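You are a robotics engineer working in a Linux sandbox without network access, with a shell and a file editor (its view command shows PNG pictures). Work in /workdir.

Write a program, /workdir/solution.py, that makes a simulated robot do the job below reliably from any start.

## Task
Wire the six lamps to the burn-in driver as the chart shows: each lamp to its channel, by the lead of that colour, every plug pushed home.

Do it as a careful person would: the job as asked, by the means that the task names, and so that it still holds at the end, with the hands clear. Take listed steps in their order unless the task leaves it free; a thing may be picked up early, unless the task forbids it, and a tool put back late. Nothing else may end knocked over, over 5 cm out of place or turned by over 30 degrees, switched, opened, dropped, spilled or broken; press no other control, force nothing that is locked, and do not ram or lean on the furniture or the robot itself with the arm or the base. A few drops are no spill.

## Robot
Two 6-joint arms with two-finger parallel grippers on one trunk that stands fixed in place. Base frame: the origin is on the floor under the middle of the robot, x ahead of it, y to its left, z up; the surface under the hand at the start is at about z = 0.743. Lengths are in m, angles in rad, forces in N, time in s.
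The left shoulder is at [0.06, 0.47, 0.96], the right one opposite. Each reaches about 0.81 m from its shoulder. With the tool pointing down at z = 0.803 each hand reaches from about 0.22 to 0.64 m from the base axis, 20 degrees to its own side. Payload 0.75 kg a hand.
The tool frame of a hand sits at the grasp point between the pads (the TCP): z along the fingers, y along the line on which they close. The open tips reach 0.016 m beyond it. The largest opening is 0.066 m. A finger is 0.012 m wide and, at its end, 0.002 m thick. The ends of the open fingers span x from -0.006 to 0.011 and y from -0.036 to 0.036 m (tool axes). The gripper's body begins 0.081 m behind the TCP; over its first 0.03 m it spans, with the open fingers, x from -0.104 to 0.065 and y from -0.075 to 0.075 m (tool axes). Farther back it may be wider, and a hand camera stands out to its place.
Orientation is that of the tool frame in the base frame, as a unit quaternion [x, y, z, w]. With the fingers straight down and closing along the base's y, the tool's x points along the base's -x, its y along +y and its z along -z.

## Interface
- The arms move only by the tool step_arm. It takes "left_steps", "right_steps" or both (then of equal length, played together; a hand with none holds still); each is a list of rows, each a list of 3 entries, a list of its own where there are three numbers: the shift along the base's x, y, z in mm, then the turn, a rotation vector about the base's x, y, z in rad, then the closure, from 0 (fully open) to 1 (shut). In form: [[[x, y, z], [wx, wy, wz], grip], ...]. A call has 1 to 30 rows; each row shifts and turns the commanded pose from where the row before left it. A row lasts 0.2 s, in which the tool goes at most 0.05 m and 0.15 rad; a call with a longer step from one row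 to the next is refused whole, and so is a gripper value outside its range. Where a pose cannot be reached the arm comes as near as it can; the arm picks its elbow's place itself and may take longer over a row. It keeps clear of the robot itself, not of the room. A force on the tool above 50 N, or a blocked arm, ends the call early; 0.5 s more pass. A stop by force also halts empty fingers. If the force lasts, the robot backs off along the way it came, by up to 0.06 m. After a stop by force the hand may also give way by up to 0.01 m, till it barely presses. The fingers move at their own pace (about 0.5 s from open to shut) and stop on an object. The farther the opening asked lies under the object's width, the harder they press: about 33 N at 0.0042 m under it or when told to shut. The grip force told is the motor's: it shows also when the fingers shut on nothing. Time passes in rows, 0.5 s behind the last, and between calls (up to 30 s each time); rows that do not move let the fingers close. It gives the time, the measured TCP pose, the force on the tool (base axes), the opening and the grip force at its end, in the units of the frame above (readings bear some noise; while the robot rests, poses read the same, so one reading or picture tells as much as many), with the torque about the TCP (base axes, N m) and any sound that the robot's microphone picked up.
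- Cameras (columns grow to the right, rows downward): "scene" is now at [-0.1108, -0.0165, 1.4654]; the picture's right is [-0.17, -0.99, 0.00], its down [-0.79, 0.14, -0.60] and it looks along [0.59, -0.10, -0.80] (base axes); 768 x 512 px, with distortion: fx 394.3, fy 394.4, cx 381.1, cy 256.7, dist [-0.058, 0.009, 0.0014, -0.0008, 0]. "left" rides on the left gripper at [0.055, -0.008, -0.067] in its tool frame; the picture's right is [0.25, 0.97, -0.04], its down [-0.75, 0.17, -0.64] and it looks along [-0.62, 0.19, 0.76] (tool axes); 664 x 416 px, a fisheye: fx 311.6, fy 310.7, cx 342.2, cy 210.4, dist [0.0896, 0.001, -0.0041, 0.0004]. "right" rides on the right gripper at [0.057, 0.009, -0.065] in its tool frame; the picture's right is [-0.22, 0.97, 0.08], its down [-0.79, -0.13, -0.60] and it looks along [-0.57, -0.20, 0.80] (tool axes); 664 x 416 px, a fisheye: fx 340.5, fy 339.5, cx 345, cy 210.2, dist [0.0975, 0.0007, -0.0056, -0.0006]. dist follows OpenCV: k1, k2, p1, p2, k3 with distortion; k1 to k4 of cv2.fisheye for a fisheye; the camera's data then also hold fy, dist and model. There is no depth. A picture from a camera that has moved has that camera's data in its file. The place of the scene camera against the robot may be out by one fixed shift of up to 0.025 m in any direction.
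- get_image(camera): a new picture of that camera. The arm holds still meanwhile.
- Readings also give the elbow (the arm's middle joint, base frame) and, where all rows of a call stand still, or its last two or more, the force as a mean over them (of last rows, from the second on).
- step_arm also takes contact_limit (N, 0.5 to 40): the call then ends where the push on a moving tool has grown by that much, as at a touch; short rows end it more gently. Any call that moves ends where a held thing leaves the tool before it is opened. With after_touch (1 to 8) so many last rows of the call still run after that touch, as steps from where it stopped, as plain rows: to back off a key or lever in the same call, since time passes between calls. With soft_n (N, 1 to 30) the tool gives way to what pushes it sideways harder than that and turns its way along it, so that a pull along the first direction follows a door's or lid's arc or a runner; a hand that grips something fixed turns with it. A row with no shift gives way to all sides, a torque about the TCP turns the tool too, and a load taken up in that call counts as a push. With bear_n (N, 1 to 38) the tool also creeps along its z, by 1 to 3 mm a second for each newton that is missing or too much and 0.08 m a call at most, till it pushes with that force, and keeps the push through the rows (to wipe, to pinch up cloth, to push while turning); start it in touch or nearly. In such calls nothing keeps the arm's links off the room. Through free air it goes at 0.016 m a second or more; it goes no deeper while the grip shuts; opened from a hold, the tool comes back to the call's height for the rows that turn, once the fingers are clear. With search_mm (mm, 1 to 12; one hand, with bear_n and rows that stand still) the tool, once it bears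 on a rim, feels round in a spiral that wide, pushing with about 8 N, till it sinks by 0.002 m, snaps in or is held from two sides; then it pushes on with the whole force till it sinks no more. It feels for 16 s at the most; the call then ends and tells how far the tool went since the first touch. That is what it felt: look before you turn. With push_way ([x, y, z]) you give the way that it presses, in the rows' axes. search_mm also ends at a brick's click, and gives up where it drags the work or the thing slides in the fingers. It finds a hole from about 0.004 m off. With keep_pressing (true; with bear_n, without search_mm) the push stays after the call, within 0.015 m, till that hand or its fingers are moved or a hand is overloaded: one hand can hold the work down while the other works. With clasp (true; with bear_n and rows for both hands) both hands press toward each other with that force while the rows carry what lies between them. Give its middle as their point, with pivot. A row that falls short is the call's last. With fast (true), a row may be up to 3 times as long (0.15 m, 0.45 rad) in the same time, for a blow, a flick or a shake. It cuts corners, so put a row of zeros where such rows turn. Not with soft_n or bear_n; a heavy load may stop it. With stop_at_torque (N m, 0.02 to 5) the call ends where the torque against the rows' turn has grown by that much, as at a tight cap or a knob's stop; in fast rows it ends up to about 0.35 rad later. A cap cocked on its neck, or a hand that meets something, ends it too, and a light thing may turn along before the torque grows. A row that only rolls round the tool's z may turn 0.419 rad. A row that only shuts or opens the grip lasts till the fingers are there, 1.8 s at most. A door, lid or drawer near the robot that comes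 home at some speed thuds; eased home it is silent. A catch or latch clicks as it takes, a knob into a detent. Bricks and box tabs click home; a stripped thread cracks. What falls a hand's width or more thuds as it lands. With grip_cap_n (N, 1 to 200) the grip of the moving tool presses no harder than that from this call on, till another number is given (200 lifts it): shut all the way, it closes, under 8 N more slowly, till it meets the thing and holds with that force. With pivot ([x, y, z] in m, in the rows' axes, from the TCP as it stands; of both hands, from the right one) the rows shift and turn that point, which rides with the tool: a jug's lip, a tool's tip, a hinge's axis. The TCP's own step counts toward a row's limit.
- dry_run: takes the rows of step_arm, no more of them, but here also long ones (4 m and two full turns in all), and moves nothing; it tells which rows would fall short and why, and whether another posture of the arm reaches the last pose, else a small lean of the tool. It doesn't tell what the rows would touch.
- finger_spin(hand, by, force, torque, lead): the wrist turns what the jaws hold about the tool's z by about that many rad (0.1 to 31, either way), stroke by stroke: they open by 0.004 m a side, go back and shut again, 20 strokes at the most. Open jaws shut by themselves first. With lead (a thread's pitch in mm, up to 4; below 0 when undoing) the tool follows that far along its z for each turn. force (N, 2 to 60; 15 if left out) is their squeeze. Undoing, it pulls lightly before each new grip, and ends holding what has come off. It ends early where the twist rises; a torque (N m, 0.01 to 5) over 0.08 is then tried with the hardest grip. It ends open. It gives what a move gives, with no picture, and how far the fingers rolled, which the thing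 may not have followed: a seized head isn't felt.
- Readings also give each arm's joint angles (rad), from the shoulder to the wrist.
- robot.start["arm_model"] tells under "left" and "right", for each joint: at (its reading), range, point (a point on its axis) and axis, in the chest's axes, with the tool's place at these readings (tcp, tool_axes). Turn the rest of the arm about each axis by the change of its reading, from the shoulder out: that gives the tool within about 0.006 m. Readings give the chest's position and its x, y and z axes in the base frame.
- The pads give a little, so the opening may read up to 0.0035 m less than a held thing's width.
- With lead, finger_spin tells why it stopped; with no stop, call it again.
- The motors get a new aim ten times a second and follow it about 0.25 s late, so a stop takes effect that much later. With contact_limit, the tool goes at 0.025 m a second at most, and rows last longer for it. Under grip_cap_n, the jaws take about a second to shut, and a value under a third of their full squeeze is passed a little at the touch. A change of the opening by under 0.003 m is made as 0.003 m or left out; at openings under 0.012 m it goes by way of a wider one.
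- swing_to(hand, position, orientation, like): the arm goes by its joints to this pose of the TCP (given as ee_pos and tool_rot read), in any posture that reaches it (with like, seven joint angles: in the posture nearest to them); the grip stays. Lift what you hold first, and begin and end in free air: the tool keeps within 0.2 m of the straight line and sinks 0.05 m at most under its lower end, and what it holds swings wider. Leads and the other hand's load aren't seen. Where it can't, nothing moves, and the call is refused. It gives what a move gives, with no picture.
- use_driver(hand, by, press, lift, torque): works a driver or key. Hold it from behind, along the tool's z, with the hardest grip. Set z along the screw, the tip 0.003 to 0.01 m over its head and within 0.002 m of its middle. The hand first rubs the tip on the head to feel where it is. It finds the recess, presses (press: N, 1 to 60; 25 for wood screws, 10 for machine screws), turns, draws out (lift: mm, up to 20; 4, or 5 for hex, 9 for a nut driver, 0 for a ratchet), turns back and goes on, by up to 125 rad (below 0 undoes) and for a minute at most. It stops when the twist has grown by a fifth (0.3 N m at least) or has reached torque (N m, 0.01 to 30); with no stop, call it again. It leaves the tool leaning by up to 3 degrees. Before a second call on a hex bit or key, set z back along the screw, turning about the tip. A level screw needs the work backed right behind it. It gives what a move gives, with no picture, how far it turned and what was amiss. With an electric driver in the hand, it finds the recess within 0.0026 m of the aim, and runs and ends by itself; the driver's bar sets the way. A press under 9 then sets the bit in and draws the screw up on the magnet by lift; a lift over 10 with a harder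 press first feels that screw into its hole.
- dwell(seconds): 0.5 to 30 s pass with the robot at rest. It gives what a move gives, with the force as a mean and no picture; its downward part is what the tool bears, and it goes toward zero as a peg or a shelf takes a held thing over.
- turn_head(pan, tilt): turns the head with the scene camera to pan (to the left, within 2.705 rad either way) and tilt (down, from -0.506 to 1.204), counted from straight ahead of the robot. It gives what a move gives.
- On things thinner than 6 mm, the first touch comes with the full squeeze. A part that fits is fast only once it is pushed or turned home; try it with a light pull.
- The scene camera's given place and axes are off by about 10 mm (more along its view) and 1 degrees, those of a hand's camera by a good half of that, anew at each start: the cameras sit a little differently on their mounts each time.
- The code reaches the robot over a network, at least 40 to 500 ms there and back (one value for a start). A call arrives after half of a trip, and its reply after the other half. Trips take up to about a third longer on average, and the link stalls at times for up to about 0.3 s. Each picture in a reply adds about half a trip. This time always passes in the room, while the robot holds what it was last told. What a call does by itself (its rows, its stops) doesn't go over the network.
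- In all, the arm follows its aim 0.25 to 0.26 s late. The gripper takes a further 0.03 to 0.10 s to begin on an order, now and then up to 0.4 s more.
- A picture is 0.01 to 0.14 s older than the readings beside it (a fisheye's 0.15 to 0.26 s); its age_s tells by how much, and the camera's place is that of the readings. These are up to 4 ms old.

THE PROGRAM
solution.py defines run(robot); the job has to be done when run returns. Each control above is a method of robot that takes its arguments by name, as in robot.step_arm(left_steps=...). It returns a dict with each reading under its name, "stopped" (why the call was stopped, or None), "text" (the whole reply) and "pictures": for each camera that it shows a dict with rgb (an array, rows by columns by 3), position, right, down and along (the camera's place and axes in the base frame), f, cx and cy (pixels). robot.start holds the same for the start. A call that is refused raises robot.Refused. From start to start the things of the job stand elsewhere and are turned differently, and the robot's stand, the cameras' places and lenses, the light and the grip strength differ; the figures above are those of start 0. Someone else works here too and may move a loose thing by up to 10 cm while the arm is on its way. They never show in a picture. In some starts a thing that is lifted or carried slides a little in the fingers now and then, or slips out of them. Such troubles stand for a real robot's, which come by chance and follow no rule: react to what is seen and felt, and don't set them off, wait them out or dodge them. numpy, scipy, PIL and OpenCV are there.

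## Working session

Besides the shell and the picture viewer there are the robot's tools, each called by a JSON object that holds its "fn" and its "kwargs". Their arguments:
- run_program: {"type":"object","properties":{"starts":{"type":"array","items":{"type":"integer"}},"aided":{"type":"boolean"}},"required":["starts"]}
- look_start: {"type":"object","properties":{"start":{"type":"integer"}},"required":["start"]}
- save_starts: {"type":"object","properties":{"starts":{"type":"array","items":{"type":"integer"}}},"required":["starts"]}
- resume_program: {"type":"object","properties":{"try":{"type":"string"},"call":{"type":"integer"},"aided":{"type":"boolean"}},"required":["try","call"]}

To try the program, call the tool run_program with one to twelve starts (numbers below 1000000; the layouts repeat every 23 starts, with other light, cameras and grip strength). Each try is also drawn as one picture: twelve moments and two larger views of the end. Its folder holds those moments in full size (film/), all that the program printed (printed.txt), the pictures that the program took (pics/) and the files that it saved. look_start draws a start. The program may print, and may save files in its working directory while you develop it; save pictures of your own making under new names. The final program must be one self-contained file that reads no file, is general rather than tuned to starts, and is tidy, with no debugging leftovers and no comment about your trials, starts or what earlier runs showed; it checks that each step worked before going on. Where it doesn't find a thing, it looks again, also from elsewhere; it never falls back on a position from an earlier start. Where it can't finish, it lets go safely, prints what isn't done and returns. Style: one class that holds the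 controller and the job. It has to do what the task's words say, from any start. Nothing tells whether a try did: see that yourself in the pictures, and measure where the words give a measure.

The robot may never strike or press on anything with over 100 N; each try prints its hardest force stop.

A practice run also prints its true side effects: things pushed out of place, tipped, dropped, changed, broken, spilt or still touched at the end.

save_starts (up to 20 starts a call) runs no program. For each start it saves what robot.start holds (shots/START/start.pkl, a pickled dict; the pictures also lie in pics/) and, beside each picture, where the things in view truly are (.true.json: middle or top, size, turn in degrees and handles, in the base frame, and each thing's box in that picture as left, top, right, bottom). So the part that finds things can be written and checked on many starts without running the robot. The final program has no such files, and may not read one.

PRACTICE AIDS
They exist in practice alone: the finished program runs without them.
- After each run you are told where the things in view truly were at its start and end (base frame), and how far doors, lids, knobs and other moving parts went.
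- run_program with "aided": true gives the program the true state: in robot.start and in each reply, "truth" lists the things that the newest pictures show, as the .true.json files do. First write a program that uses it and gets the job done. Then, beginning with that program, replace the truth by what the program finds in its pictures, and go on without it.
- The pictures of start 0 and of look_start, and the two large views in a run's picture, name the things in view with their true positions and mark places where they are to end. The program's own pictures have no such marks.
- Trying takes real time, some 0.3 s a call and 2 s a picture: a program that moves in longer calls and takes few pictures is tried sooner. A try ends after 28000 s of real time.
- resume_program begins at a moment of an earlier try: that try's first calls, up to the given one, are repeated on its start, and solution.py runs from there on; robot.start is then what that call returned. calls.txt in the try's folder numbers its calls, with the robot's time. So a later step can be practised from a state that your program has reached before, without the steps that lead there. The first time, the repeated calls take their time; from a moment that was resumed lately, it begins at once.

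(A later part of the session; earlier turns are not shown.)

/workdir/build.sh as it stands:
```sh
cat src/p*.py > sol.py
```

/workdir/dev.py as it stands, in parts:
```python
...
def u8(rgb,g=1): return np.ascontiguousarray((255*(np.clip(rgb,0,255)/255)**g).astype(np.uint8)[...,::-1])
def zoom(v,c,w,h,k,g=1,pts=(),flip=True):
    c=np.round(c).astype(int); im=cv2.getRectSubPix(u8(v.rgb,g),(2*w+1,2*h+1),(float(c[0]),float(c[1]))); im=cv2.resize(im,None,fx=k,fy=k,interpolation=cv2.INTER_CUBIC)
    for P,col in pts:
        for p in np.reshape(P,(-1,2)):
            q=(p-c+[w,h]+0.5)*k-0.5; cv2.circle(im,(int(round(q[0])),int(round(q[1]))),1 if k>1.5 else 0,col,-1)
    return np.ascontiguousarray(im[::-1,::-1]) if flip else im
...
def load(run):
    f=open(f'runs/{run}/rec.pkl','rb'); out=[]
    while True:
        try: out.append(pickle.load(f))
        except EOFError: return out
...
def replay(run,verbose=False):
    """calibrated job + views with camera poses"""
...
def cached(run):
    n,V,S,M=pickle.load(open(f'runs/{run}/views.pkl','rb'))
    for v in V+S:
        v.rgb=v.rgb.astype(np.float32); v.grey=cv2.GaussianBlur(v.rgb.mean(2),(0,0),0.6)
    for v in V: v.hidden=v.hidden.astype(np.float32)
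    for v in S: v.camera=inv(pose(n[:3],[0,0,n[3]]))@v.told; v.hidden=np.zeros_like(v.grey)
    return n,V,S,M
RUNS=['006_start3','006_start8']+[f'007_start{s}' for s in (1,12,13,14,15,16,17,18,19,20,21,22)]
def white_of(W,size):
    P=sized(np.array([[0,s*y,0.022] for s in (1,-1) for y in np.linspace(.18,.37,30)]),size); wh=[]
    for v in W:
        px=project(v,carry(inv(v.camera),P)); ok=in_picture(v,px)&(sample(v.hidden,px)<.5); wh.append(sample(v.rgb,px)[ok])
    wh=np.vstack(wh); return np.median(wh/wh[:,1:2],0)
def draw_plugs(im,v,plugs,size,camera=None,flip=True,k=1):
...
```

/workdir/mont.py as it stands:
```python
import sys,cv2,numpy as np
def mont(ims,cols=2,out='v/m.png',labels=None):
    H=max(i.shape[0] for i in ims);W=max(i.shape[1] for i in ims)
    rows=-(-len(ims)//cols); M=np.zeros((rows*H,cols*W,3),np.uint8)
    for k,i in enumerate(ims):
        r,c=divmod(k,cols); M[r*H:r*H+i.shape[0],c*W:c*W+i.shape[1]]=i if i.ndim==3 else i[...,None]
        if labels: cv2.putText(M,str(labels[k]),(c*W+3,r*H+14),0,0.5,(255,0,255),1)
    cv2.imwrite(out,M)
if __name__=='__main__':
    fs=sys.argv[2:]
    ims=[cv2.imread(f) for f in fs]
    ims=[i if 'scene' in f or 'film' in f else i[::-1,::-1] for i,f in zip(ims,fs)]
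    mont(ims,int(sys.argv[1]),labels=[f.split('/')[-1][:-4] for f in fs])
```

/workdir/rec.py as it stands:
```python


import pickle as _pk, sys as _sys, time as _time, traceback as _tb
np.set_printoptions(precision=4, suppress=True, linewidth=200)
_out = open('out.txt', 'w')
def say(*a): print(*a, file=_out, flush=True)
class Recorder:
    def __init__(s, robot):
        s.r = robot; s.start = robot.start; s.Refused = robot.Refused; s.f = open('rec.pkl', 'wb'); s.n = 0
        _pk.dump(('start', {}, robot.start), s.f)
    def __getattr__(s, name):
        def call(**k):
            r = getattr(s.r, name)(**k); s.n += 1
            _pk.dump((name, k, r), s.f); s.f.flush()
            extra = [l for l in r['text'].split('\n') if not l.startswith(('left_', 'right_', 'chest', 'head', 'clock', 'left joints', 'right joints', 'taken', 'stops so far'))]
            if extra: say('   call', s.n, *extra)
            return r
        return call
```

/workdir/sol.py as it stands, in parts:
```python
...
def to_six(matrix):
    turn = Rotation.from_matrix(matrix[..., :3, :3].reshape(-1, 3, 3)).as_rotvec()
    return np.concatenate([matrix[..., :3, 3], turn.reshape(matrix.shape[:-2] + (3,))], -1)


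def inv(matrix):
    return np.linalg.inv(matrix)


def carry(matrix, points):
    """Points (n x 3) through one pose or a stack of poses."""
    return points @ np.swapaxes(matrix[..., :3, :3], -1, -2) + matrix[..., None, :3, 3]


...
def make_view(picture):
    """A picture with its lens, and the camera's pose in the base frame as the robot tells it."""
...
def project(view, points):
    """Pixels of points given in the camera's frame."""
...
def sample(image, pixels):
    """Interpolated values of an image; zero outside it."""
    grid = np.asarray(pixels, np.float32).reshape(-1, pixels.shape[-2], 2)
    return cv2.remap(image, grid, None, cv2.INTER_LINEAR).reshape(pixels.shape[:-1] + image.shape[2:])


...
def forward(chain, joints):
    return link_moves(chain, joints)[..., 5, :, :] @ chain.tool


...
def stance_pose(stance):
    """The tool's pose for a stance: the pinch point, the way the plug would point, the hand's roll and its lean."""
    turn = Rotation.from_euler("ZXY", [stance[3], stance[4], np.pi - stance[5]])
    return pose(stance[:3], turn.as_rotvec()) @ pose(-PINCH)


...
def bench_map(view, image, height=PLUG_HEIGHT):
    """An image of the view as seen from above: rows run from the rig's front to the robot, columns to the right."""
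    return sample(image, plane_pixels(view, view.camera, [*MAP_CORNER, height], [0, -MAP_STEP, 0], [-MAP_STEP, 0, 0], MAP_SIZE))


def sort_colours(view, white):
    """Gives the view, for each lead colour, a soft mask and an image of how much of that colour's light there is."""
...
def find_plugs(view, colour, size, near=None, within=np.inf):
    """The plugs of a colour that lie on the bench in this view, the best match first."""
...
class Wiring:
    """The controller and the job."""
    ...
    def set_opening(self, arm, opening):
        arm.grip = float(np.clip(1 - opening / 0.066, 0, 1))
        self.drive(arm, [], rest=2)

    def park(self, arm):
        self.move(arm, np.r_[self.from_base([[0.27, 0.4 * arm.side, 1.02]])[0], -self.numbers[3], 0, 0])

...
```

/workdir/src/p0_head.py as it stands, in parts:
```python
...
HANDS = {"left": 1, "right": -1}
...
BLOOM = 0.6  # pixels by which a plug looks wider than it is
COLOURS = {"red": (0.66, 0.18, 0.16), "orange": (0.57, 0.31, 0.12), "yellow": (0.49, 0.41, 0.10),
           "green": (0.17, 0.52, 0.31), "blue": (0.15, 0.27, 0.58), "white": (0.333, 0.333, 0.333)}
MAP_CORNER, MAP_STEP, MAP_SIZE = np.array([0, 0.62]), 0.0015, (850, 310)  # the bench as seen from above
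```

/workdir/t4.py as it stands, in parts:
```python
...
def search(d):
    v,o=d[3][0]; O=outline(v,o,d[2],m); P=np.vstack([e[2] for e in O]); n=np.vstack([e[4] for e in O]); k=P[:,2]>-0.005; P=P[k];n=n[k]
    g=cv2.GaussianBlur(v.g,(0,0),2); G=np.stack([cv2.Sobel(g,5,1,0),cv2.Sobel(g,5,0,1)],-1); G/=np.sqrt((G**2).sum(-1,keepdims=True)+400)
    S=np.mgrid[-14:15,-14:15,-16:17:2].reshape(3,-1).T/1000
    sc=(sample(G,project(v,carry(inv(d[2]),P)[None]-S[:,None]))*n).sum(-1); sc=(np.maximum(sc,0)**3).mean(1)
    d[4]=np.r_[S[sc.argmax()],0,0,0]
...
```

```bash
cd /workdir && cat runs/011_start15/out.txt | sed -E 's/ +/ /g' | cut -c1-175 | head -90; cat runs/011_start0/out.txt | sed -E 's/ +/ /g' | cut -c1-175 | head -12
```

```text
left blue 0.9904029 [-225.4 35.7 4.9 -1741.7 0.0 380.0] 0.9552126700628302
34 lifted [-218.4 35.4 59.6 -1769.1 -9.4 365.8] F [ -1.5 1.3 -10.3] open 0.0115
 pre [ 0.9 0.7 0.1 -5.7 1.5 -3.7]
 held [ 3.0 -0.1 -1.5 -0.7 4.3 -1.4]
41 A near [ -7.5 0.7 -0.4 2.3 -3.2 2.2] [ -17.2 3.2 4.3] held [ 2.7 -0.2 -1.4 -0.8 5.0 -7.0] q [ 0.3 0.6 1.7 -0.2 0.5 0.4]
42 in [ 0.0 -0.0 -0.4 1.2 -4.7 1.0] [ -0.7 0.6 -0.9]
43 4 [ 1.7 0.3 0.6 3.0 -2.1 -0.7] [ -1.8 -0.4 -0.4]
44 8 [ 3.6 0.2 0.2 -3.1 -0.8 -3.0] [ -4.3 -0.8 -1.1]
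 call 45 heard: snap
45 12 [ 8.0 0.2 0.1 -5.6 -4.8 1.7] [ -8.2 -0.3 -3.8]
46 12 [ 8.4 0.4 -0.1 -1.0 6.5 -1.1] [ -19.0 1.2 1.8]
48 rel [ 8.9 0.2 -0.2 -3.7 7.5 0.7] [ 6.3 -2.3 3.7] held [ 2.9 -0.0 -1.7 -0.6 4.7 -2.8]
 call 53 heard: pop
54 out -18 [ -19.6 -3.2 -17.7 3.3 46.6 -0.5]
61 B near [ -6.7 0.1 -0.5 4.4 -0.3 11.2] [ -18.1 7.2 3.0] held [ 2.6 -0.1 -1.4 0.1 4.0 -1.3] q [ 0.5 0.7 1.6 -0.3 0.6 0.6]
62 in [ -1.2 -0.5 -0.5 -1.0 -0.4 1.2] [ 0.8 -0.6 2.0]
63 4 [ 1.2 0.1 0.4 -1.7 3.9 0.5] [ 6.1 -4.2 1.2]
64 8 [ 4.0 0.3 0.0 -2.8 0.1 4.6] [ -7.6 0.2 -1.4]
 call 65 heard: snap
65 12 [ 8.4 0.5 0.1 -0.6 -5.4 -3.3] [ -8.4 -1.1 -1.5]
66 12 [ 8.4 0.5 -0.2 -2.2 4.6 1.2] [ -17.6 1.8 2.3]
68 rel [ 8.8 0.1 -0.2 -5.6 10.5 -0.9] [ -13.2 3.8 1.3] held [ 2.8 -0.0 -1.6 -0.5 4.4 1.2]
 call 73 heard: pop
73 out -15 [ -6.9 -6.6 -6.2 5.8 18.4 -6.1]
80 C near [ -7.0 0.4 -0.3 1.4 4.5 2.8] [ -19.3 10.2 2.7] held [ 3.0 -0.1 -1.6 -0.7 4.6 -0.4] q [ 0.6 0.8 1.4 -0.3 0.7 0.7]
81 in [ -0.4 0.0 -0.3 -1.2 2.4 2.3] [ 5.7 -4.8 1.1]
82 4 [ 1.8 0.2 -0.0 -3.2 0.4 2.9] [ 5.3 -4.6 0.7]
83 8 [ 3.6 -0.2 -0.2 -0.8 -0.4 -1.7] [ -2.8 -2.1 0.4]
 call 84 heard: snap
84 12 [ 7.3 -0.0 -0.2 -5.0 -2.3 -1.2] [ -5.6 -2.5 -1.6]
85 12 [ 9.1 -0.1 -0.4 -3.0 -1.2 0.1] [ -9.7 -0.2 0.9]
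87 rel [ 9.0 -0.3 -0.1 -3.8 2.4 5.7] [ -2.3 1.1 4.2] held [ 3.1 0.0 -1.7 -0.5 4.4 0.5]
 call 92 heard: pop
92 out -15 [ -10.4 -11.4 -7.3 3.4 18.2 -11.3]
99 1 near [ -7.0 0.6 1.1 0.2 5.4 3.3] [ -23.4 18.9 3.2] held [ 2.7 -0.1 -1.4 0.0 3.9 2.8] q [ 0.8 1.0 1.0 -0.3 0.9 0.8]
100 in [ -0.2 -0.6 -0.1 -2.3 -0.5 0.6] [ -1.7 0.1 -0.2]
101 4 [ 1.3 0.9 -0.4 -7.3 3.2 2.5] [ -3.3 -0.6 -0.6]
102 8 [ 4.0 0.2 0.0 -6.8 0.8 -0.6] [ -7.3 -0.2 -0.9]
 call 103 heard: snap
103 12 [ 8.7 0.5 0.0 -12.2 -3.7 -1.3] [ 10.4 -16.2 -1.8]
104 12 [ 8.9 0.1 0.0 -8.0 3.8 4.6] [ -18.7 3.6 1.5]
106 rel [ 8.3 0.1 0.1 -10.2 6.9 7.5] [ 15.6 -13.9 5.5] held [ 2.6 -0.0 -1.3 -0.1 3.9 2.7]
 call 111 heard: pop
111 out -15 [ -14.2 -20.6 -1.4 -12.5 12.4 -23.6]
right white 0.86834115 [ -88.1 -106.9 5.4 1359.8 0.0 380.0] 0.9668599406307083
146 lifted [ -90.6 -111.9 61.8 1357.9 4.5 372.8] F [ -1.6 -2.9 -10.0] open 0.0115
 pre [ 1.5 0.0 -0.3 -26.1 -2.2 2.0]
 held [ 2.9 0.1 -1.3 -1.1 -1.9 -6.3]
153 F near [ -7.9 0.1 0.3 2.6 3.9 -5.0] [ -12.2 -3.0 3.6] held [ 2.8 0.0 -1.3 -0.8 -0.9 -1.4] q [ 0.3 0.4 2.0 -0.3 0.4 0.6]
154 in [ -0.8 0.0 -0.9 0.1 3.6 -3.1] [ -0.1 -0.9 0.4]
155 4 [ 1.2 -0.2 -0.5 -3.0 1.7 1.0] [ -1.7 0.1 -0.9]
156 8 [ 3.2 -0.1 -0.1 2.3 0.7 -2.7] [ -7.7 -0.7 -2.6]
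157 12 [ 5.9 -0.0 0.1 -0.3 1.2 0.4] [ -7.5 0.5 -2.4]
 call 158 heard: snap
158 16 [ 8.7 -0.1 -0.3 4.2 -1.1 -0.5] [ -14.0 -1.3 -2.6]
159 16 [ 8.9 -0.1 -0.6 -1.7 5.3 -0.3] [ -23.6 -2.0 1.3]
161 rel [ 8.1 0.3 0.4 2.3 10.9 3.8] [ -6.7 -3.2 2.7] held [ 2.3 0.1 -1.1 -0.2 -1.7 1.0]
 call 165 heard: pop
165 out -12 [ -7.9 2.8 -4.5 -4.8 17.6 0.7]
172 E near [ -7.2 0.7 -0.0 0.6 2.1 5.7] [ -13.7 -6.3 3.5] held [ 2.7 0.1 -1.2 -0.9 -1.4 -3.4] q [ 0.4 0.5 1.9 -0.4 0.5 0.9]
173 in [ -0.9 -0.1 -0.8 5.5 1.5 -1.9] [ -0.2 0.4 -0.7]
174 4 [ 1.8 -0.2 0.2 2.9 0.9 -6.2] [ 7.4 6.0 -0.9]
175 8 [ 3.6 -0.2 -0.2 5.7 2.2 -5.3] [ -1.2 3.9 0.1]
176 12 [ 6.7 -0.3 0.2 8.5 -0.3 -7.4] [ -3.0 4.2 -3.3]
 call 177 heard: snap
177 16 [ 8.6 -0.2 -0.2 5.0 3.4 -4.4] [ -9.2 4.0 0.1]
178 16 [ 8.7 -0.3 -0.3 4.3 4.0 -4.7] [ -20.2 -2.2 1.5]
180 rel [ 7.7 0.1 0.6 3.6 6.8 -10.6] [ -8.1 -3.8 1.4] held [ 2.4 0.1 -1.1 -0.1 -1.4 0.0]
 call 184 heard: pop
184 out -12 [ -8.7 4.0 -4.5 -1.7 13.6 0.2]
191 D near [ -6.9 -0.2 0.3 4.3 7.9 -1.3] [ -12.2 -9.5 2.2] held [ 2.6 0.1 -1.1 -0.3 -0.8 -3.0] q [ 0.6 0.6 1.7 -0.4 0.6 1.0]
192 in [ -0.1 0.4 -1.0 -2.8 4.7 2.3] [ -2.3 -1.4 1.7]
193 4 [ 1.4 -0.4 -0.3 -2.8 4.6 -1.8] [ -3.7 1.6 1.4]
194 8 [ 3.1 -0.0 0.1 -0.7 3.8 -2.1] [ -2.2 5.6 1.5]
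 call 195 heard: snap
195 12 [ 8.2 -0.1 0.1 2.8 0.7 -6.7] [ 2.5 10.8 -1.1]
196 12 [ 8.4 -0.1 -0.1 -0.8 2.5 -3.9] [ -18.4 -1.9 2.1]
198 rel [ 7.9 0.1 0.5 0.7 6.7 -8.0] [ -9.3 -6.6 -0.7] held [ 2.5 0.1 -1.1 -0.2 -1.4 -0.9]
 call 202 heard: pop
202 out -12 [ -8.0 8.7 -2.6 -0.1 10.9 8.5]
209 6 near [ -6.5 -0.2 -0.0 -2.4 9.4 -4.6] [ -9.1 -9.2 2.8] held [ 2.6 0.1 -1.2 -0.2 -0.7 -4.2] q [ 0.7 0.8 1.3 -0.3 0.8 1.0]
210 in [ -0.4 1.1 -0.1 4.1 -7.0 6.1] [ -7.0 -5.2 2.8]
211 4 [ 1.2 -0.1 0.2 2.7 -2.8 4.8] [ -3.2 -0.2 0.2]
212 8 [ 2.8 -0.2 0.1 5.8 -2.7 0.1] [ -4.7 3.3 0.5]
 call 213 heard: snap
213 12 [ 7.0 -0.2 0.2 5.8 -6.1 6.9] [ -11.9 -0.5 -2.8]
214 12 [ 8.1 -0.2 -0.0 5.2 1.1 -2.0] [ -19.2 -6.2 0.0]
216 rel [ 7.6 0.0 0.6 6.8 4.0 -6.7] [ 5.6 5.9 1.9] held [ 2.4 0.1 -1.1 0.2 -0.7 -3.0]
 call 220 heard: pop
220 out -12 [ -13.4 12.9 -1.7 4.9 6.1 24.8]
left red 0.91364986 [ -88.8 63.5 4.7 -2193.3 0.0 380.0] 0.9899780964464076
Traceback (most recent call last):
 File "solution.py", line 848, in run
 try: go(R,j,a)
 ~~^^^^^^^
 File "solution.py", line 868, in go
 v=j.look(a,spans=()); sort_colours(v,white); p=find_plugs(v,colour,j.size,p.place,0.03)[0]
 ~~~~~~~~~~~~~~~~~~~~~~~~~~~~~~~~~~~~~~~~^^^
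IndexError: list index out of range

right orange 0.9911104 [-211.9 -143.5 4.7 1540.5 0.0 380.0] 0.990427879089275
64 lifted [-213.0 -146.7 63.5 1533.5 7.2 377.9] F [ -3.3 -0.7 -11.7] open 0.0118
```

```bash
cd /workdir && cat > t24.py <<'EOF'
import sys,re
for run in sys.argv[1:]:
    print(run); line=''
    for l in open(f'runs/{run}/out.txt'):
        l=re.sub(' +',' ',l.replace('[',' [ ').replace(']',' ] ')); w=l.split()
        if len(w)>2 and w[2]=='near': line=f'{w[1]}:'
        elif len(w)>1 and w[1]=='in': line+=' in(%s %s %s)'%tuple(w[3:6])
        elif len(w)>3 and w[1].isdigit() and w[2]=='[': line+=' %s:%s'%(w[1],w[3])
        elif 'snap' in l: line+=' SNAP'
        elif 'pop' in l: pass
        elif len(w)>1 and w[1]=='rel': line+=' rel(%s %s %s)'%tuple(w[3:6])
        elif len(w)>1 and w[1]=='out': print(' ',w[0],line,'out',w[2])
        elif w and w[0] in('left','right','pre','held','call','IndexError:'): print(l.strip()[:170])
EOF
python3 t24.py 011_start20 011_start17 011_start0
cat > t25.py <<'EOF'
from dev import *
ims=[]
for run,n in (('011_start0',0),('010_start12',0)):
    L,j,V,S=replay(run); W=[v for v in V if v.hand=='left']; wh=white_of(W,j.size)
    for v in W[-2:]:
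        sort_colours(v,wh); P=[p for c in COLOURS for p in find_plugs(v,c,j.size)]; print(v.call,[(p.colour,(p.place*1000).round()) for p in P]); ims.append(draw_plugs(u8(v.rgb),v,P,j.size))
mont(ims,2)
EOF
python3 t25.py
```

```text
011_start20
left blue 0.9979579 [ -223.5 2.9 4.6 -2077.3 0.0 380.0 ] 0.9288498260028398
pre [ 0.0 -0.3 0.3 44.2 25.1 4.0 ]
held [ 2.1 0.1 -0.9 0.9 26.1 3.0 ]
  55 A: in(-0.2 1.0 -0.7) 4:1.9 8:3.9 12:6.0 SNAP 16:8.1 16:8.2 rel(8.0 0.0 -0.0) out -18
  75 B: in(-0.8 0.6 -0.2) 4:0.7 8:2.8 12:4.8 SNAP 16:7.7 16:7.8 rel(8.1 -0.0 -0.1) out -15
  97 C: in(-0.5 0.8 1.2) 4:0.9 8:1.1 12:3.3 16:4.5 20:7.1 SNAP 24:9.2 24:9.3 rel(8.4 -0.1 -0.1) out -15
  117 1: in(-1.0 0.6 0.0) 4:0.8 8:2.2 12:3.7 SNAP 16:7.1 16:8.2 rel(7.6 0.1 0.3) out -15
  138 2: in(0.2 0.7 -0.1) 4:1.6 8:2.6 12:4.8 SNAP 16:8.1 16:8.4 rel(7.6 0.0 0.3) out -18
  159 3: in(-0.9 -0.7 -0.1) 4:1.0 8:2.7 12:4.2 SNAP 16:8.0 16:8.1 rel(7.7 0.0 0.1) out -18
  180 4: in(0.4 0.6 -0.7) 4:1.1 8:3.0 12:4.7 SNAP 16:7.4 16:8.3 rel(7.7 -0.1 0.3) out -18
right orange 0.9813119 [ -272.9 -115.8 4.1 2255.3 0.0 380.0 ] 0.9288028152816843
011_start17
left red 0.9897343 [ -114.5 62.5 5.2 -1743.9 0.0 380.0 ] 1.012872144676288
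pre [ -0.0 -0.4 -1.0 42.9 8.4 -1.7 ]
held [ 1.8 0.1 -2.2 1.9 9.1 1.6 ]
  56 A: in(-1.0 -0.4 0.3) 4:0.4 8:2.3 12:3.8 16:6.2 SNAP 20:8.8 20:8.8 rel(8.5 -0.0 0.3) out -18
  78 B: in(0.0 -0.3 -0.8) 4:0.5 8:2.2 12:3.5 16:5.2 SNAP 20:8.5 20:8.7 rel(8.7 -0.1 0.2) out -18
  100 C: in(-0.3 0.4 -1.3) 4:0.6 8:2.9 12:4.7 16:7.2 SNAP 20:9.0 20:9.2 rel(8.7 -0.2 0.2) out -18
  121 1: in(-0.9 -1.8 0.1) 4:0.1 8:2.1 12:3.9 SNAP 16:6.7 16:8.1 rel(7.6 0.0 0.3) out -18
  142 2: in(-0.3 -1.7 -0.2) 4:0.0 8:2.3 12:5.4 SNAP 16:8.2 16:8.3 rel(7.5 0.0 0.3) out -18
  164 3: in(-0.6 -1.0 -0.8) 4:0.2 8:1.1 12:2.9 16:4.1 SNAP 20:7.7 20:8.0 rel(7.6 0.0 0.2) out -18
  185 4: in(-0.9 -1.2 -1.5) 4:-0.2 8:2.3 12:2.9 16:5.3 SNAP 20:7.9 rel(7.7 0.0 0.2) out -18
right orange 0.8657698 [ -221.6 -127.8 5.0 1775.8 0.0 380.0 ] 1.013928731896025
pre [ -0.4 -0.0 -1.3 -7.9 -6.6 -3.5 ]
held [ 0.7 -0.1 -3.0 -0.3 -6.8 -14.8 ]
call 235 stopped in row 5 (right hand): the force on the tool passed its limit at 50 N (the readings are from after the stop); the commanded pose is now the measured one
  238 F: in(-1.2 1.0 -0.1) 4:-0.4 8:0.5 12:2.2 16:3.9 20:6.5 SNAP 24:8.0 24:8.1 rel(6.9 -0.8 -0.9) out -3
  260 E: in(-1.3 -0.6 0.0) 4:-0.1 8:0.3 12:0.4 16:3.1 20:5.8 SNAP 24:8.1 24:8.3 rel(7.9 -0.5 -0.9) out -15
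  281 D: in(-1.1 0.1 -1.5) 4:0.8 8:2.3 12:3.3 16:6.2 SNAP 20:8.1 rel(7.7 -0.1 -0.1) out -18
011_start0
left red 0.91364986 [ -88.8 63.5 4.7 -2193.3 0.0 380.0 ] 0.9899780964464076
IndexError: list index out of range
right orange 0.9911104 [ -211.9 -143.5 4.7 1540.5 0.0 380.0 ] 0.990427879089275
pre [ 0.9 -0.1 -0.9 -22.0 -6.1 4.0 ]
held [ 3.0 0.0 -1.0 -0.0 -4.9 -3.4 ]
  84 F: in(0.0 0.6 -0.5) 4:1.7 8:3.5 12:6.9 SNAP 16:9.4 16:9.5 rel(9.1 -0.0 -0.0) out -15
  104 E: in(-0.2 -0.0 -0.0) 4:1.7 8:4.1 SNAP 12:7.8 12:8.8 rel(8.8 -0.1 0.1) out -18
  123 D: in(-0.2 -0.1 -0.4) 4:1.2 8:2.8 12:4.7 SNAP 16:8.9 16:9.1 rel(8.4 0.0 0.3) out -12
  143 6: in(-0.2 0.3 0.4) 4:1.9 8:3.4 12:6.3 SNAP 16:8.3 16:8.4 rel(7.6 0.1 0.6) out -15
  163 5: in(-1.6 0.9 -1.2) 4:-1.0 8:-0.1 12:2.7 SNAP 16:7.5 16:7.9 rel(7.5 0.1 0.6) out -15
  182 4: in(-0.3 -0.5 -0.8) 4:-0.1 8:2.1 12:5.2 SNAP 16:7.8 rel(7.4 0.0 0.6) out -15
30 [('red', array([-91.,  64.,   8.]))]
32 [('red', array([-91.,  63.,   6.])), ('yellow', array([-117.,  135.,    7.]))]
27 [('red', array([-128.,   82.,    5.])), ('red', array([-17., 126.,   5.])), ('orange', array([-248., -188.,    6.])), ('orange', array([-191., -118.,    6.])), ('yellow', array([-249.,  104.,    5.])), ('yellow', array([-142.,  169.,    6.])), ('green', array([-68.,   4.,   5.])), ('green', array([-25., -21.,   4.])), ('blue', array([-205.,  -21.,    4.])), ('blue', array([-150.,  -15.,    5.])), ('blue', array([-207.,   84.,    7.])), ('white', array([-77., -77.,   6.]))]
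30 [('red', array([-20., 126.,   7.])), ('red', array([-129.,   84.,    6.])), ('yellow', array([-246.,  107.,    6.])), ('yellow', array([-358., -360.,    7.])), ('green', array([-28., -23.,   6.])), ('green', array([-69.,   3.,   6.])), ('blue', array([-205.,  -15.,    7.]))]
```

View /workdir/v/m.png

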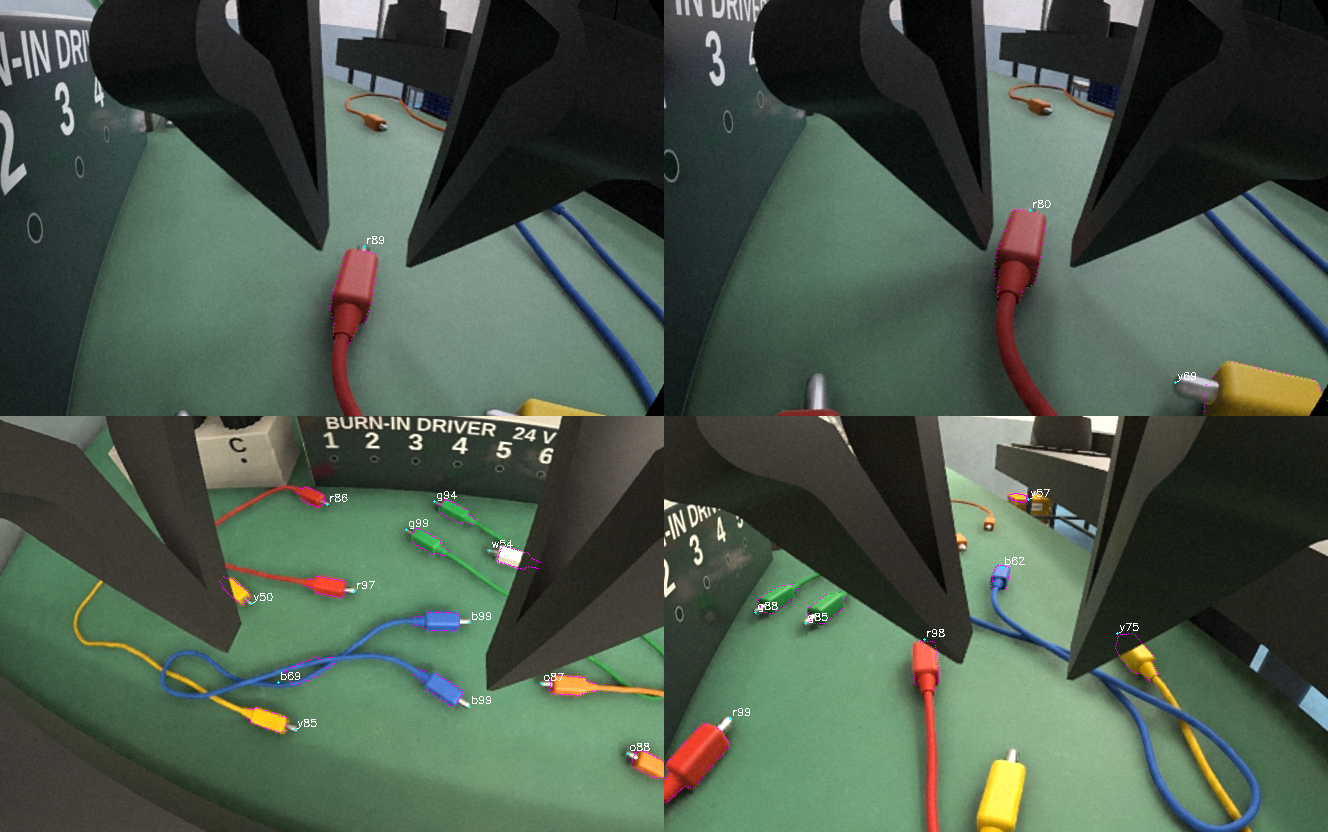

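```bash
cd /workdir && export OMP_NUM_THREADS=1 OPENBLAS_NUM_THREADS=1; cat t12.py; (python3 t12.py 011_start0 011_start15 > /dev/null &  python3 t12.py 011_start17 011_start20 >/dev/null; wait); cat > t26.py <<'EOF'
from dev import *
n,V,S,M=cached('011_start0'); W=[v for v in V if v.hand=='left']
print(white_of(W,n[4]),[white_of([v],n[4]) for v in W[:6]])
# chromaticity of plugs per camera
for run in RUNS:
    n,V,S,M=cached(run)
    for h in HANDS:
        W=[v for v in V if v.hand==h]; wh=white_of(W[:5],n[4]); C={c:[] for c in COLOURS}; B=[]
        for v in W[5:8]:
            sort_colours(v,wh); rgb=v.rgb/np.float32(wh)
            m=bench_map(v,np.dstack([rgb,1-v.hidden]))[20:150:3,200:650:3].reshape(-1,4); B.append(np.median(m[m[:,3]>.99,:3],0))
            for c in COLOURS:
                for p in find_plugs(v,c,n[4],v.camera[:3,3],0.25):
                    if p.score>0.8: C[c].append(sample(rgb,project(v,carry(inv(v.camera)@p.pose,np.array([[x,0,.006] for x in (-.006,0,.006)])))).mean(0))
        f=lambda x:'%2d %2d %3d'%(100*x[0]/x.sum(),100*x[1]/x.sum(),x.sum())
        print(run[9:].rjust(2),h[0],wh[[0,2]].round(2),f(np.mean(B,0)),'|',' | '.join(f(np.median(x,0)) if x else ' '*9 for x in C.values()))
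EOF
time python3 t26.py
```

```text
from dev import *
for run in sys.argv[1:]:
    t=time.time(); L,j,V,S=replay(run); print(run,round(time.time()-t),j.numbers[:5])
    for v in V+S: v.rgb=v.rgb.astype(np.uint8); v.grey=None; v.state=None
    for v in V: v.hidden=v.hidden.astype(np.uint8)
    pickle.dump((j.numbers,V,S,[a.mount for a in j.arms]),open(f'runs/{run}/views.pkl','wb'))
[1.015 1.    0.97 ] [array([1.019, 1.   , 0.972], dtype=float32), array([1.013, 1.   , 0.975], dtype=float32), array([1.01 , 1.   , 0.972], dtype=float32), array([1.007, 1.   , 0.968], dtype=float32), array([1.022, 1.   , 0.967], dtype=float32), array([1.028, 1.   , 0.983], dtype=float32)]
 3 l [0.89 0.93] 28 36 360 | 60 21 283 | 52 32 421 | 48 40 423 |           | 21 29 372 |          
 3 r [1.04 0.91] 27 36 309 |           | 58 32 330 |           | 17 51 228 | 15 26 281 | 33 33 526
 8 l [0.98 0.91] 28 35 333 | 61 21 262 | 51 32 440 | 47 40 461 | 21 47 314 | 19 27 346 | 33 32 654
 8 r [0.99 0.89] 28 36 373 |           | 54 31 461 |           |           | 17 28 364 |          
 1 l [1.03 0.92] 27 36 297 | 58 21 317 | 51 31 475 | 48 39 418 | 22 48 309 | 18 28 340 | 33 33 694
 1 r [1.   0.84] 26 36 297 | 64 19 261 | 55 31 424 |           | 18 52 287 |           | 33 33 693
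12 l [1.04 0.84] 25 39 403 | 65 19 373 | 45 35 537 | 46 44 526 | 18 52 364 | 18 27 514 |          
12 r [0.96 0.86] 25 38 265 | 65 21 271 | 57 33 343 |           |           | 16 26 290 | 33 32 649
13 l [0.97 0.88] 28 36 348 | 64 19 306 | 53 31 469 | 48 40 511 |           | 17 28 358 |          
13 r [0.98 0.88] 29 36 312 |           | 53 31 415 |           | 21 49 296 |           | 33 32 607
14 l [0.94 0.92] 25 37 374 | 59 17 307 | 51 29 460 | 47 37 393 | 20 53 272 | 17 30 384 | 33 32 704
14 r [1.04 0.91] 26 36 378 |           | 53 29 441 |           |           | 16 30 338 | 33 32 692
15 l [1.   0.91] 29 37 297 | 62 20 311 | 50 32 459 | 48 41 475 | 19 49 339 | 18 27 432 |          
15 r [0.95 0.83] 29 38 291 |           | 55 30 429 |           | 19 51 296 | 15 27 385 | 33 32 767
16 l [0.98 0.89] 27 36 340 | 60 21 288 | 48 32 520 | 46 40 535 |           | 22 28 455 | 32 32 778
16 r [0.99 0.93] 27 36 298 |           | 51 31 436 | 48 40 443 | 21 48 304 |           | 33 32 691
17 l [1.03 0.87] 27 39 310 | 62 18 303 | 50 30 475 | 49 40 443 | 20 50 316 | 19 28 383 |          
17 r [0.98 0.82] 26 39 306 |           | 57 32 409 |           | 17 52 249 | 14 26 336 |          
18 l [0.97 0.97] 29 37 413 | 61 18 313 |           | 47 39 524 |           | 22 30 407 |          
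18 r [1.03 0.94] 29 37 387 |           | 50 30 476 | 48 39 491 | 20 50 297 |           | 33 33 737
19 l [1.09 0.85] 27 38 310 | 59 22 307 |           | 42 40 505 |           | 19 28 403 |          
19 r [1.05 0.88] 28 38 304 |           | 50 30 443 |           | 23 47 277 | 17 30 324 | 31 33 764
20 l [0.94 0.84] 28 37 374 | 61 18 314 | 50 29 495 | 48 39 502 | 20 50 346 | 16 27 390 |          
20 r [0.97 0.88] 28 37 306 |           | 54 30 345 | 49 39 343 | 20 49 225 | 17 27 286 | 33 32 601
21 l [1.14 0.99] 27 36 319 | 57 20 311 | 50 31 442 | 49 40 398 | 19 53 251 | 18 29 350 |          
21 r [1.06 0.94] 27 36 313 |           | 57 29 361 |           |           | 14 29 284 |          
22 l [0.92 0.93] 27 38 336 | 59 22 286 | 50 31 412 | 47 40 476 | 21 47 301 | 19 28 342 | 33 33 612
22 r [0.97 0.94] 27 39 302 |           | 54 31 368 |           | 20 49 264 |           |          
real	0m54.791s
user	0m54.581s
sys	0m0.651s
```

```bash
cd /workdir && export OMP_NUM_THREADS=1 OPENBLAS_NUM_THREADS=1; python3 - <<'EOF'
p='src/p0_head.py'; s=open(p).read()
a=s.index('COLOURS ='); b=s.index('MAP_CORNER')
s=s[:a]+'''COLOURS = {"red": (0.62, 0.195, 0.185), "orange": (0.54, 0.305, 0.155), "yellow": (0.475, 0.40, 0.125),
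           "green": (0.205, 0.495, 0.30), "blue": (0.17, 0.28, 0.55), "white": (0.333, 0.333, 0.333)}
'''+s[b:]; open(p,'w').write(s)
EOF
sh build.sh; cat >> dev.py <<'EOF'
PAL=np.float32([[0,0,255],[0,140,255],[0,255,255],[0,220,0],[255,80,0],[255,255,255]])
def labels(v): return np.clip(np.dstack([v.masks[c] for c in COLOURS])@PAL,0,255)*(1-v.hidden[...,None])+60*v.hidden[...,None]
EOF
cat > t27.py <<'EOF'
from dev import *
ims=[]
for spec in sys.argv[1:]:
    run,call=spec.split(':'); n,V,S,M=cached(run)
    v=[v for v in V if v.call==int(call)][0] if call.isdigit() else [v for v in V if v.hand[0]==call[0]][int(call[1:])]
    sort_colours(v,white_of([w for w in V if w.hand==v.hand][:5],n[4])); P=[p for c in COLOURS for p in find_plugs(v,c,n[4])]
    ims+=[draw_plugs(u8(v.rgb),v,P,n[4]),np.uint8(labels(v))[::-1,::-1]]
mont(ims,2)
EOF
python3 t27.py 011_start0:32 007_start19:r6 007_start22:r7
```

```text
(no output)
```

View /workdir/v/m.png

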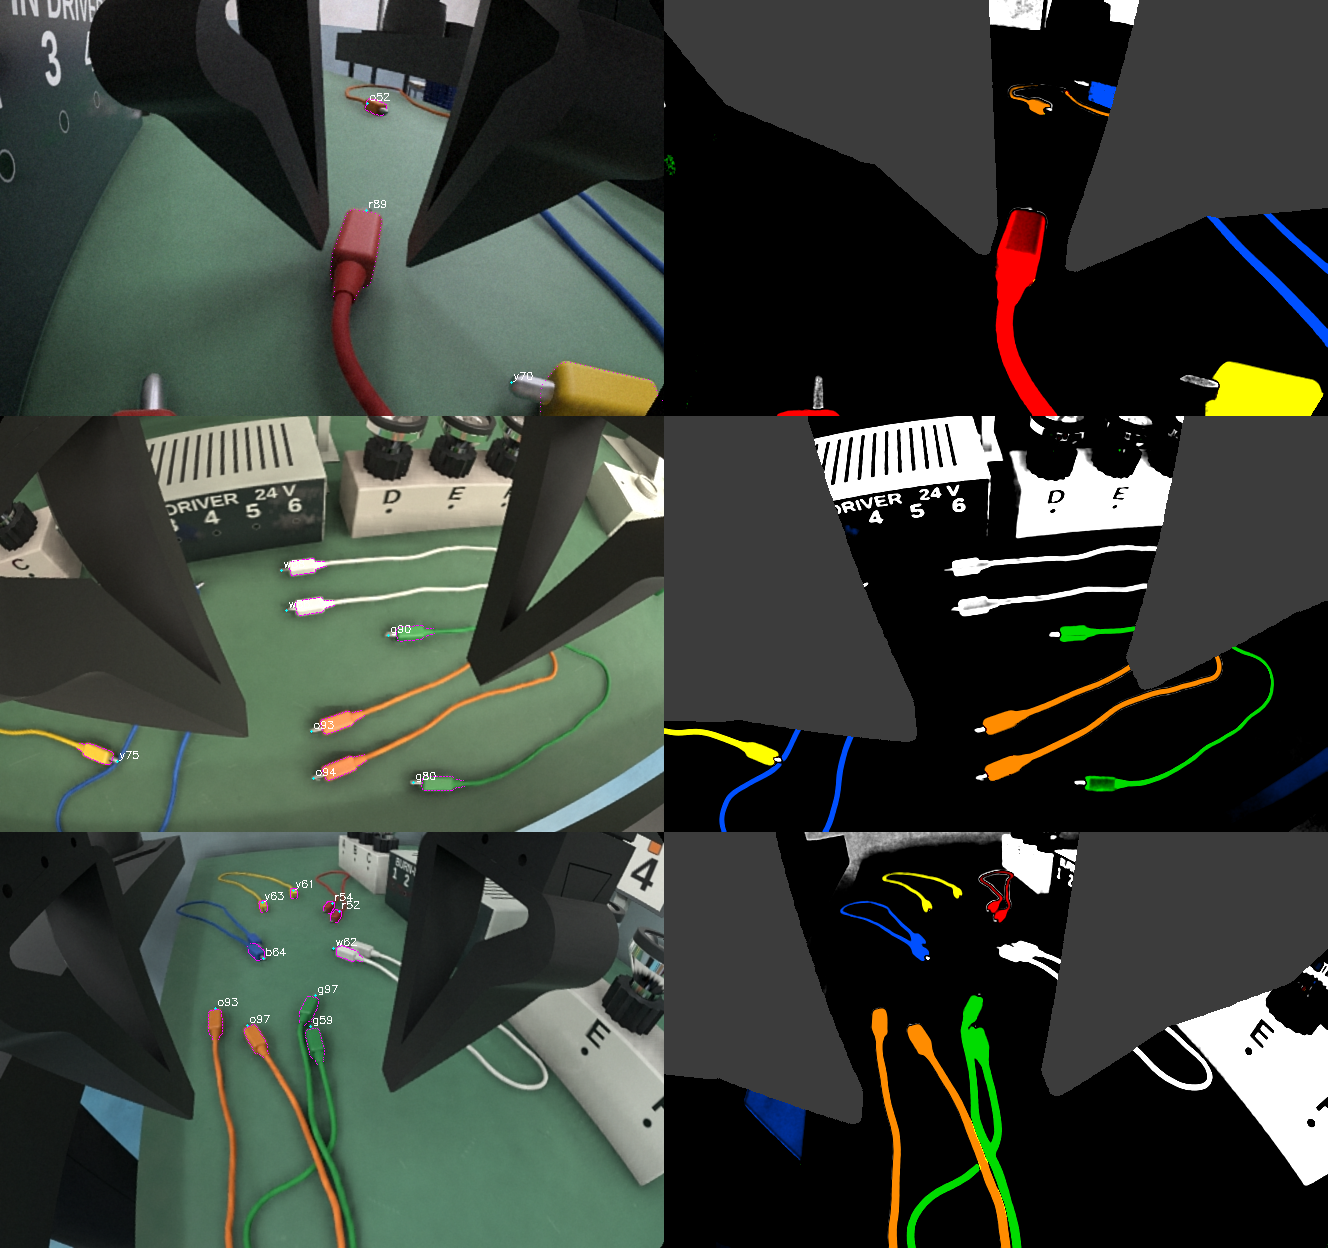

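```bash
cd /workdir && python3 - <<'EOF'
from dev import *
L=load('011_start15'); ims=[]
for c in (149,153,161):
    name,k,r=L[c]; v=make_view(r['pictures'][k['camera']]); ims.append(zoom(v,np.array([365,205]),100,90,2,1))
mont(ims,3)
EOF
cat > e2.py <<'EOF'
def run(robot):
    R=Recorder(robot); j=Wiring(R); a=j.arms[0]; j.park(j.arms[1]); out=[]
    for opening in (0.066,0.024):
      j.set_opening(a,opening)
      for y in (0.15,0.3,0.45):
        for yaw,roll,lean in ((0,0,.38),(-1.57,0,.38),(-1.57,-.3,.38),(-1.57,.3,.38),(-2.35,0,.5),(-3.14,0,.38),(1.57,0,.38),(-.8,0,.38),(0,0,0)):
            if opening>0.05 and y!=0.15: continue
            T=stance_pose([0.36,y,0.757,yaw,roll,lean]); C=forward(a.chain,a.joints); H=stance_pose([0.36,y,0.85,yaw/2,0,0])
            rows=[[((B-A)[:3,3]*1000).tolist(),to_six(B@inv(A))[3:].tolist(),a.grip] for A,B in ((C,H),(H,T))]+[[[-7,0,0],[0,0,0],a.grip]]*28
            r=robot.dry_run(left_steps=rows)
            say(opening,y,yaw,roll,lean,[k for k in r if k not in ('text',)] if not out else '',r['text'][:700].replace('\n',' | ')); out.append(r)
EOF
cat sol.py rec.py e2.py > solution.py
```

```text
(no output)
```

View /workdir/v/m.png

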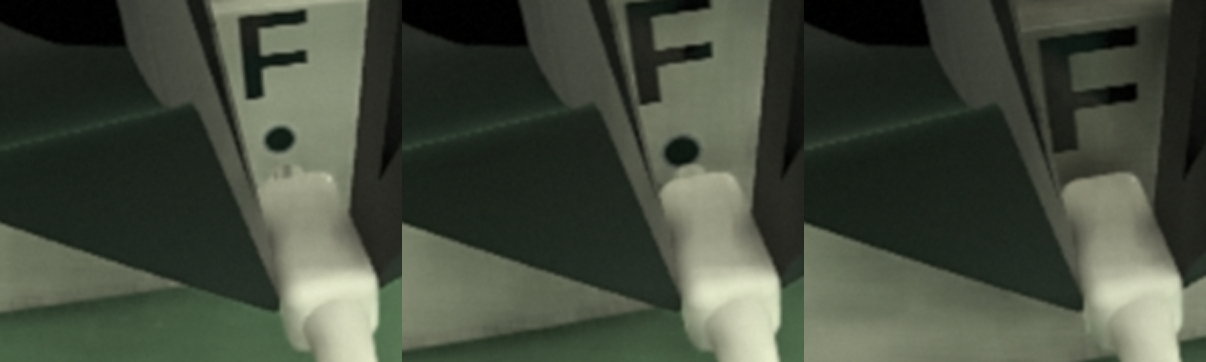

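{"fn": "run_program", "kwargs": {"starts": [0]}}

```text
start 0: the program ran to its end; ended at 9 s after 39 calls; force stops 0; side effects: none; picture: runs/012_start0/film.png
truly, at the start (base frame, m): red lead middle [0.458, 0.192, 0.747]; red plug middle [0.452, 0.041, 0.75], turned 112.0 degrees; red plug middle [0.514, 0.093, 0.75], turned -128.0 degrees; blue lead middle [0.354, 0.136, 0.746]; blue plug middle [0.286, 0.007, 0.75], turned 61.0 degrees; blue plug middle [0.332, -0.008, 0.75], turned 74.0 degrees; yellow lead middle [0.351, 0.259, 0.747]; yellow plug middle [0.291, 0.136, 0.75], turned -109.0 degrees; yellow plug middle [0.426, 0.114, 0.75], turned -48.0 degrees; green lead middle [0.421, -0.219, 0.746]; green plug middle [0.428, -0.091, 0.75], turned -135.0 degrees; green plug middle [0.466, -0.071, 0.75], turned 82.0 degrees; white lead middle [0.492, -0.36, 0.746]; white plug middle [0.479, -0.231, 0.75], turned -33.0 degrees; white plug middle [0.522, -0.209, 0.75], turned 120.0 degrees; orange lead middle [0.251, -0.256, 0.746]
truly, at the end (base frame, m): red lead middle [0.458, 0.192, 0.747]; red plug middle [0.452, 0.041, 0.75], turned 112.0 degrees; red plug middle [0.514, 0.093, 0.75], turned -128.0 degrees; blue lead middle [0.354, 0.136, 0.746]; blue plug middle [0.286, 0.007, 0.75], turned 61.0 degrees; blue plug middle [0.332, -0.008, 0.75], turned 74.0 degrees; yellow lead middle [0.351, 0.259, 0.747]; yellow plug middle [0.291, 0.136, 0.75], turned -109.0 degrees; yellow plug middle [0.426, 0.114, 0.75], turned -48.0 degrees; green lead middle [0.421, -0.219, 0.746]; green plug middle [0.428, -0.091, 0.75], turned -135.0 degrees; green plug middle [0.466, -0.071, 0.75], turned 82.0 degrees; white lead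 middle [0.492, -0.36, 0.746]; white plug middle [0.479, -0.231, 0.75], turned -33.0 degrees; white plug middle [0.522, -0.209, 0.75], turned 120.0 degrees; orange lead middle [0.251, -0.256, 0.746]
```

```bash
cd /workdir && head -2 runs/012_start0/out.txt | cut -c1-900; python3 - <<'EOF'
import re
for l in open('/workdir/runs/012_start0/out.txt'):
    m=re.search(r'rows? (\d+)',l); w=l.split()
    why=re.search(r'\(row \d+: ([^;]*)',l)
    print(w[:5], m and round(0.36-0.007*(int(m.group(1))-2),3), why and why.group(1)[:40])
EOF
```

```text
0.066 0.15 0 0 0.38 ['stopped', 'left hand would fall short', 'pictures'] left hand would fall short: row 16, 17, 18, 19, 20, 21, 22, 23, 24, 25, 26, 27, 28, 29, 30 (row 16: the arm would meet the robot's body; short by 0.01 m and 0.0 rad; no clear posture reaches the last pose from here)
0.066 0.15 -1.57 0 0.38  left hand would fall short: row 20, 21, 22, 23, 24, 25, 26, 27, 28, 29, 30 (row 20: the arm would meet the robot's body; short by 0.004 m and 0.0 rad; no clear posture reaches the last pose from here)
['0.066', '0.15', '0', '0', '0.38'] 0.262 the arm would meet the robot's body
['0.066', '0.15', '-1.57', '0', '0.38'] 0.234 the arm would meet the robot's body
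['0.066', '0.15', '-1.57', '-0.3', '0.38'] 0.213 the arm would meet the robot's body
['0.066', '0.15', '-1.57', '0.3', '0.38'] 0.269 the arm would meet the robot's body
['0.066', '0.15', '-2.35', '0', '0.5'] 0.213 the arm would meet the robot's body
['0.066', '0.15', '-3.14', '0', '0.38'] 0.178 the arm would meet the robot's body
['0.066', '0.15', '1.57', '0', '0.38'] 0.234 the arm would meet the robot's body
['0.066', '0.15', '-0.8', '0', '0.38'] 0.248 the arm would meet the robot's body
['0.066', '0.15', '0', '0', '0'] 0.199 the arm would meet the robot's body
['0.024', '0.15', '0', '0', '0.38'] 0.262 the arm would meet the robot's body
['0.024', '0.15', '-1.57', '0', '0.38'] 0.213 the arm would meet the robot's body
['0.024', '0.15', '-1.57', '-0.3', '0.38'] 0.192 the arm would meet the robot's body
['0.024', '0.15', '-1.57', '0.3', '0.38'] 0.269 the arm would meet the robot's body
['0.024', '0.15', '-2.35', '0', '0.5'] 0.199 the arm would meet the robot's body
['0.024', '0.15', '-3.14', '0', '0.38'] 0.178 the arm would meet the robot's body
['0.024', '0.15', '1.57', '0', '0.38'] 0.213 the arm would meet the robot's body
['0.024', '0.15', '-0.8', '0', '0.38'] 0.248 the arm would meet the robot's body
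['0.024', '0.15', '0', '0', '0'] 0.199 the arm would meet the robot's body
['0.024', '0.3', '0', '0', '0.38'] 0.262 the arm would meet the robot's body
['0.024', '0.3', '-1.57', '0', '0.38'] 0.213 the arm would meet the robot's body
['0.024', '0.3', '-1.57', '-0.3', '0.38'] 0.192 the arm would meet the robot's body
['0.024', '0.3', '-1.57', '0.3', '0.38'] 0.304 joint 6 at its end (1 is at the shoulder
['0.024', '0.3', '-2.35', '0', '0.5'] 0.199 the arm would meet the robot's body
['0.024', '0.3', '-3.14', '0', '0.38'] 0.178 the arm would meet the robot's body
['0.024', '0.3', '1.57', '0', '0.38'] 0.213 the arm would meet the robot's body
['0.024', '0.3', '-0.8', '0', '0.38'] 0.248 the arm would meet the robot's body
['0.024', '0.3', '0', '0', '0'] 0.199 the arm would meet the robot's body
['0.024', '0.45', '0', '0', '0.38'] 0.262 the arm would meet the robot's body
['0.024', '0.45', '-1.57', '0', '0.38'] 0.241 the arm would meet the robot's body
['0.024', '0.45', '-1.57', '-0.3', '0.38'] 0.213 the arm would meet the robot's body
['0.024', '0.45', '-1.57', '0.3', '0.38'] 0.318 joint 6 at its end (1 is at the shoulder
['0.024', '0.45', '-2.35', '0', '0.5'] 0.199 the arm would meet the robot's body
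['0.024', '0.45', '-3.14', '0', '0.38'] 0.353 joint 6 at its end (1 is at the shoulder
['0.024', '0.45', '1.57', '0', '0.38'] 0.241 the arm would meet the robot's body
['0.024', '0.45', '-0.8', '0', '0.38'] 0.255 the arm would meet the robot's body
['0.024', '0.45', '0', '0', '0'] 0.227 the arm would meet the robot's body
```

```bash
cd /workdir && ls runs/011_start15/film; python3 -c "
import cv2
print(cv2.imread('runs/011_start15/film.png').shape)
import glob
for f in sorted(glob.glob('runs/011_start15/film/*'))[:3]: print(cv2.imread(f).shape)"
```

```text
00_0s.png
01_21s.png
02_44s.png
03_76s.png
04_100s.png
05_127s.png
06_162s.png
07_204s.png
08_262s.png
09_326s.png
10_408s.png
11_489s.png
(1000, 1280, 3)
(400, 640, 3)
(400, 640, 3)
(400, 640, 3)
```

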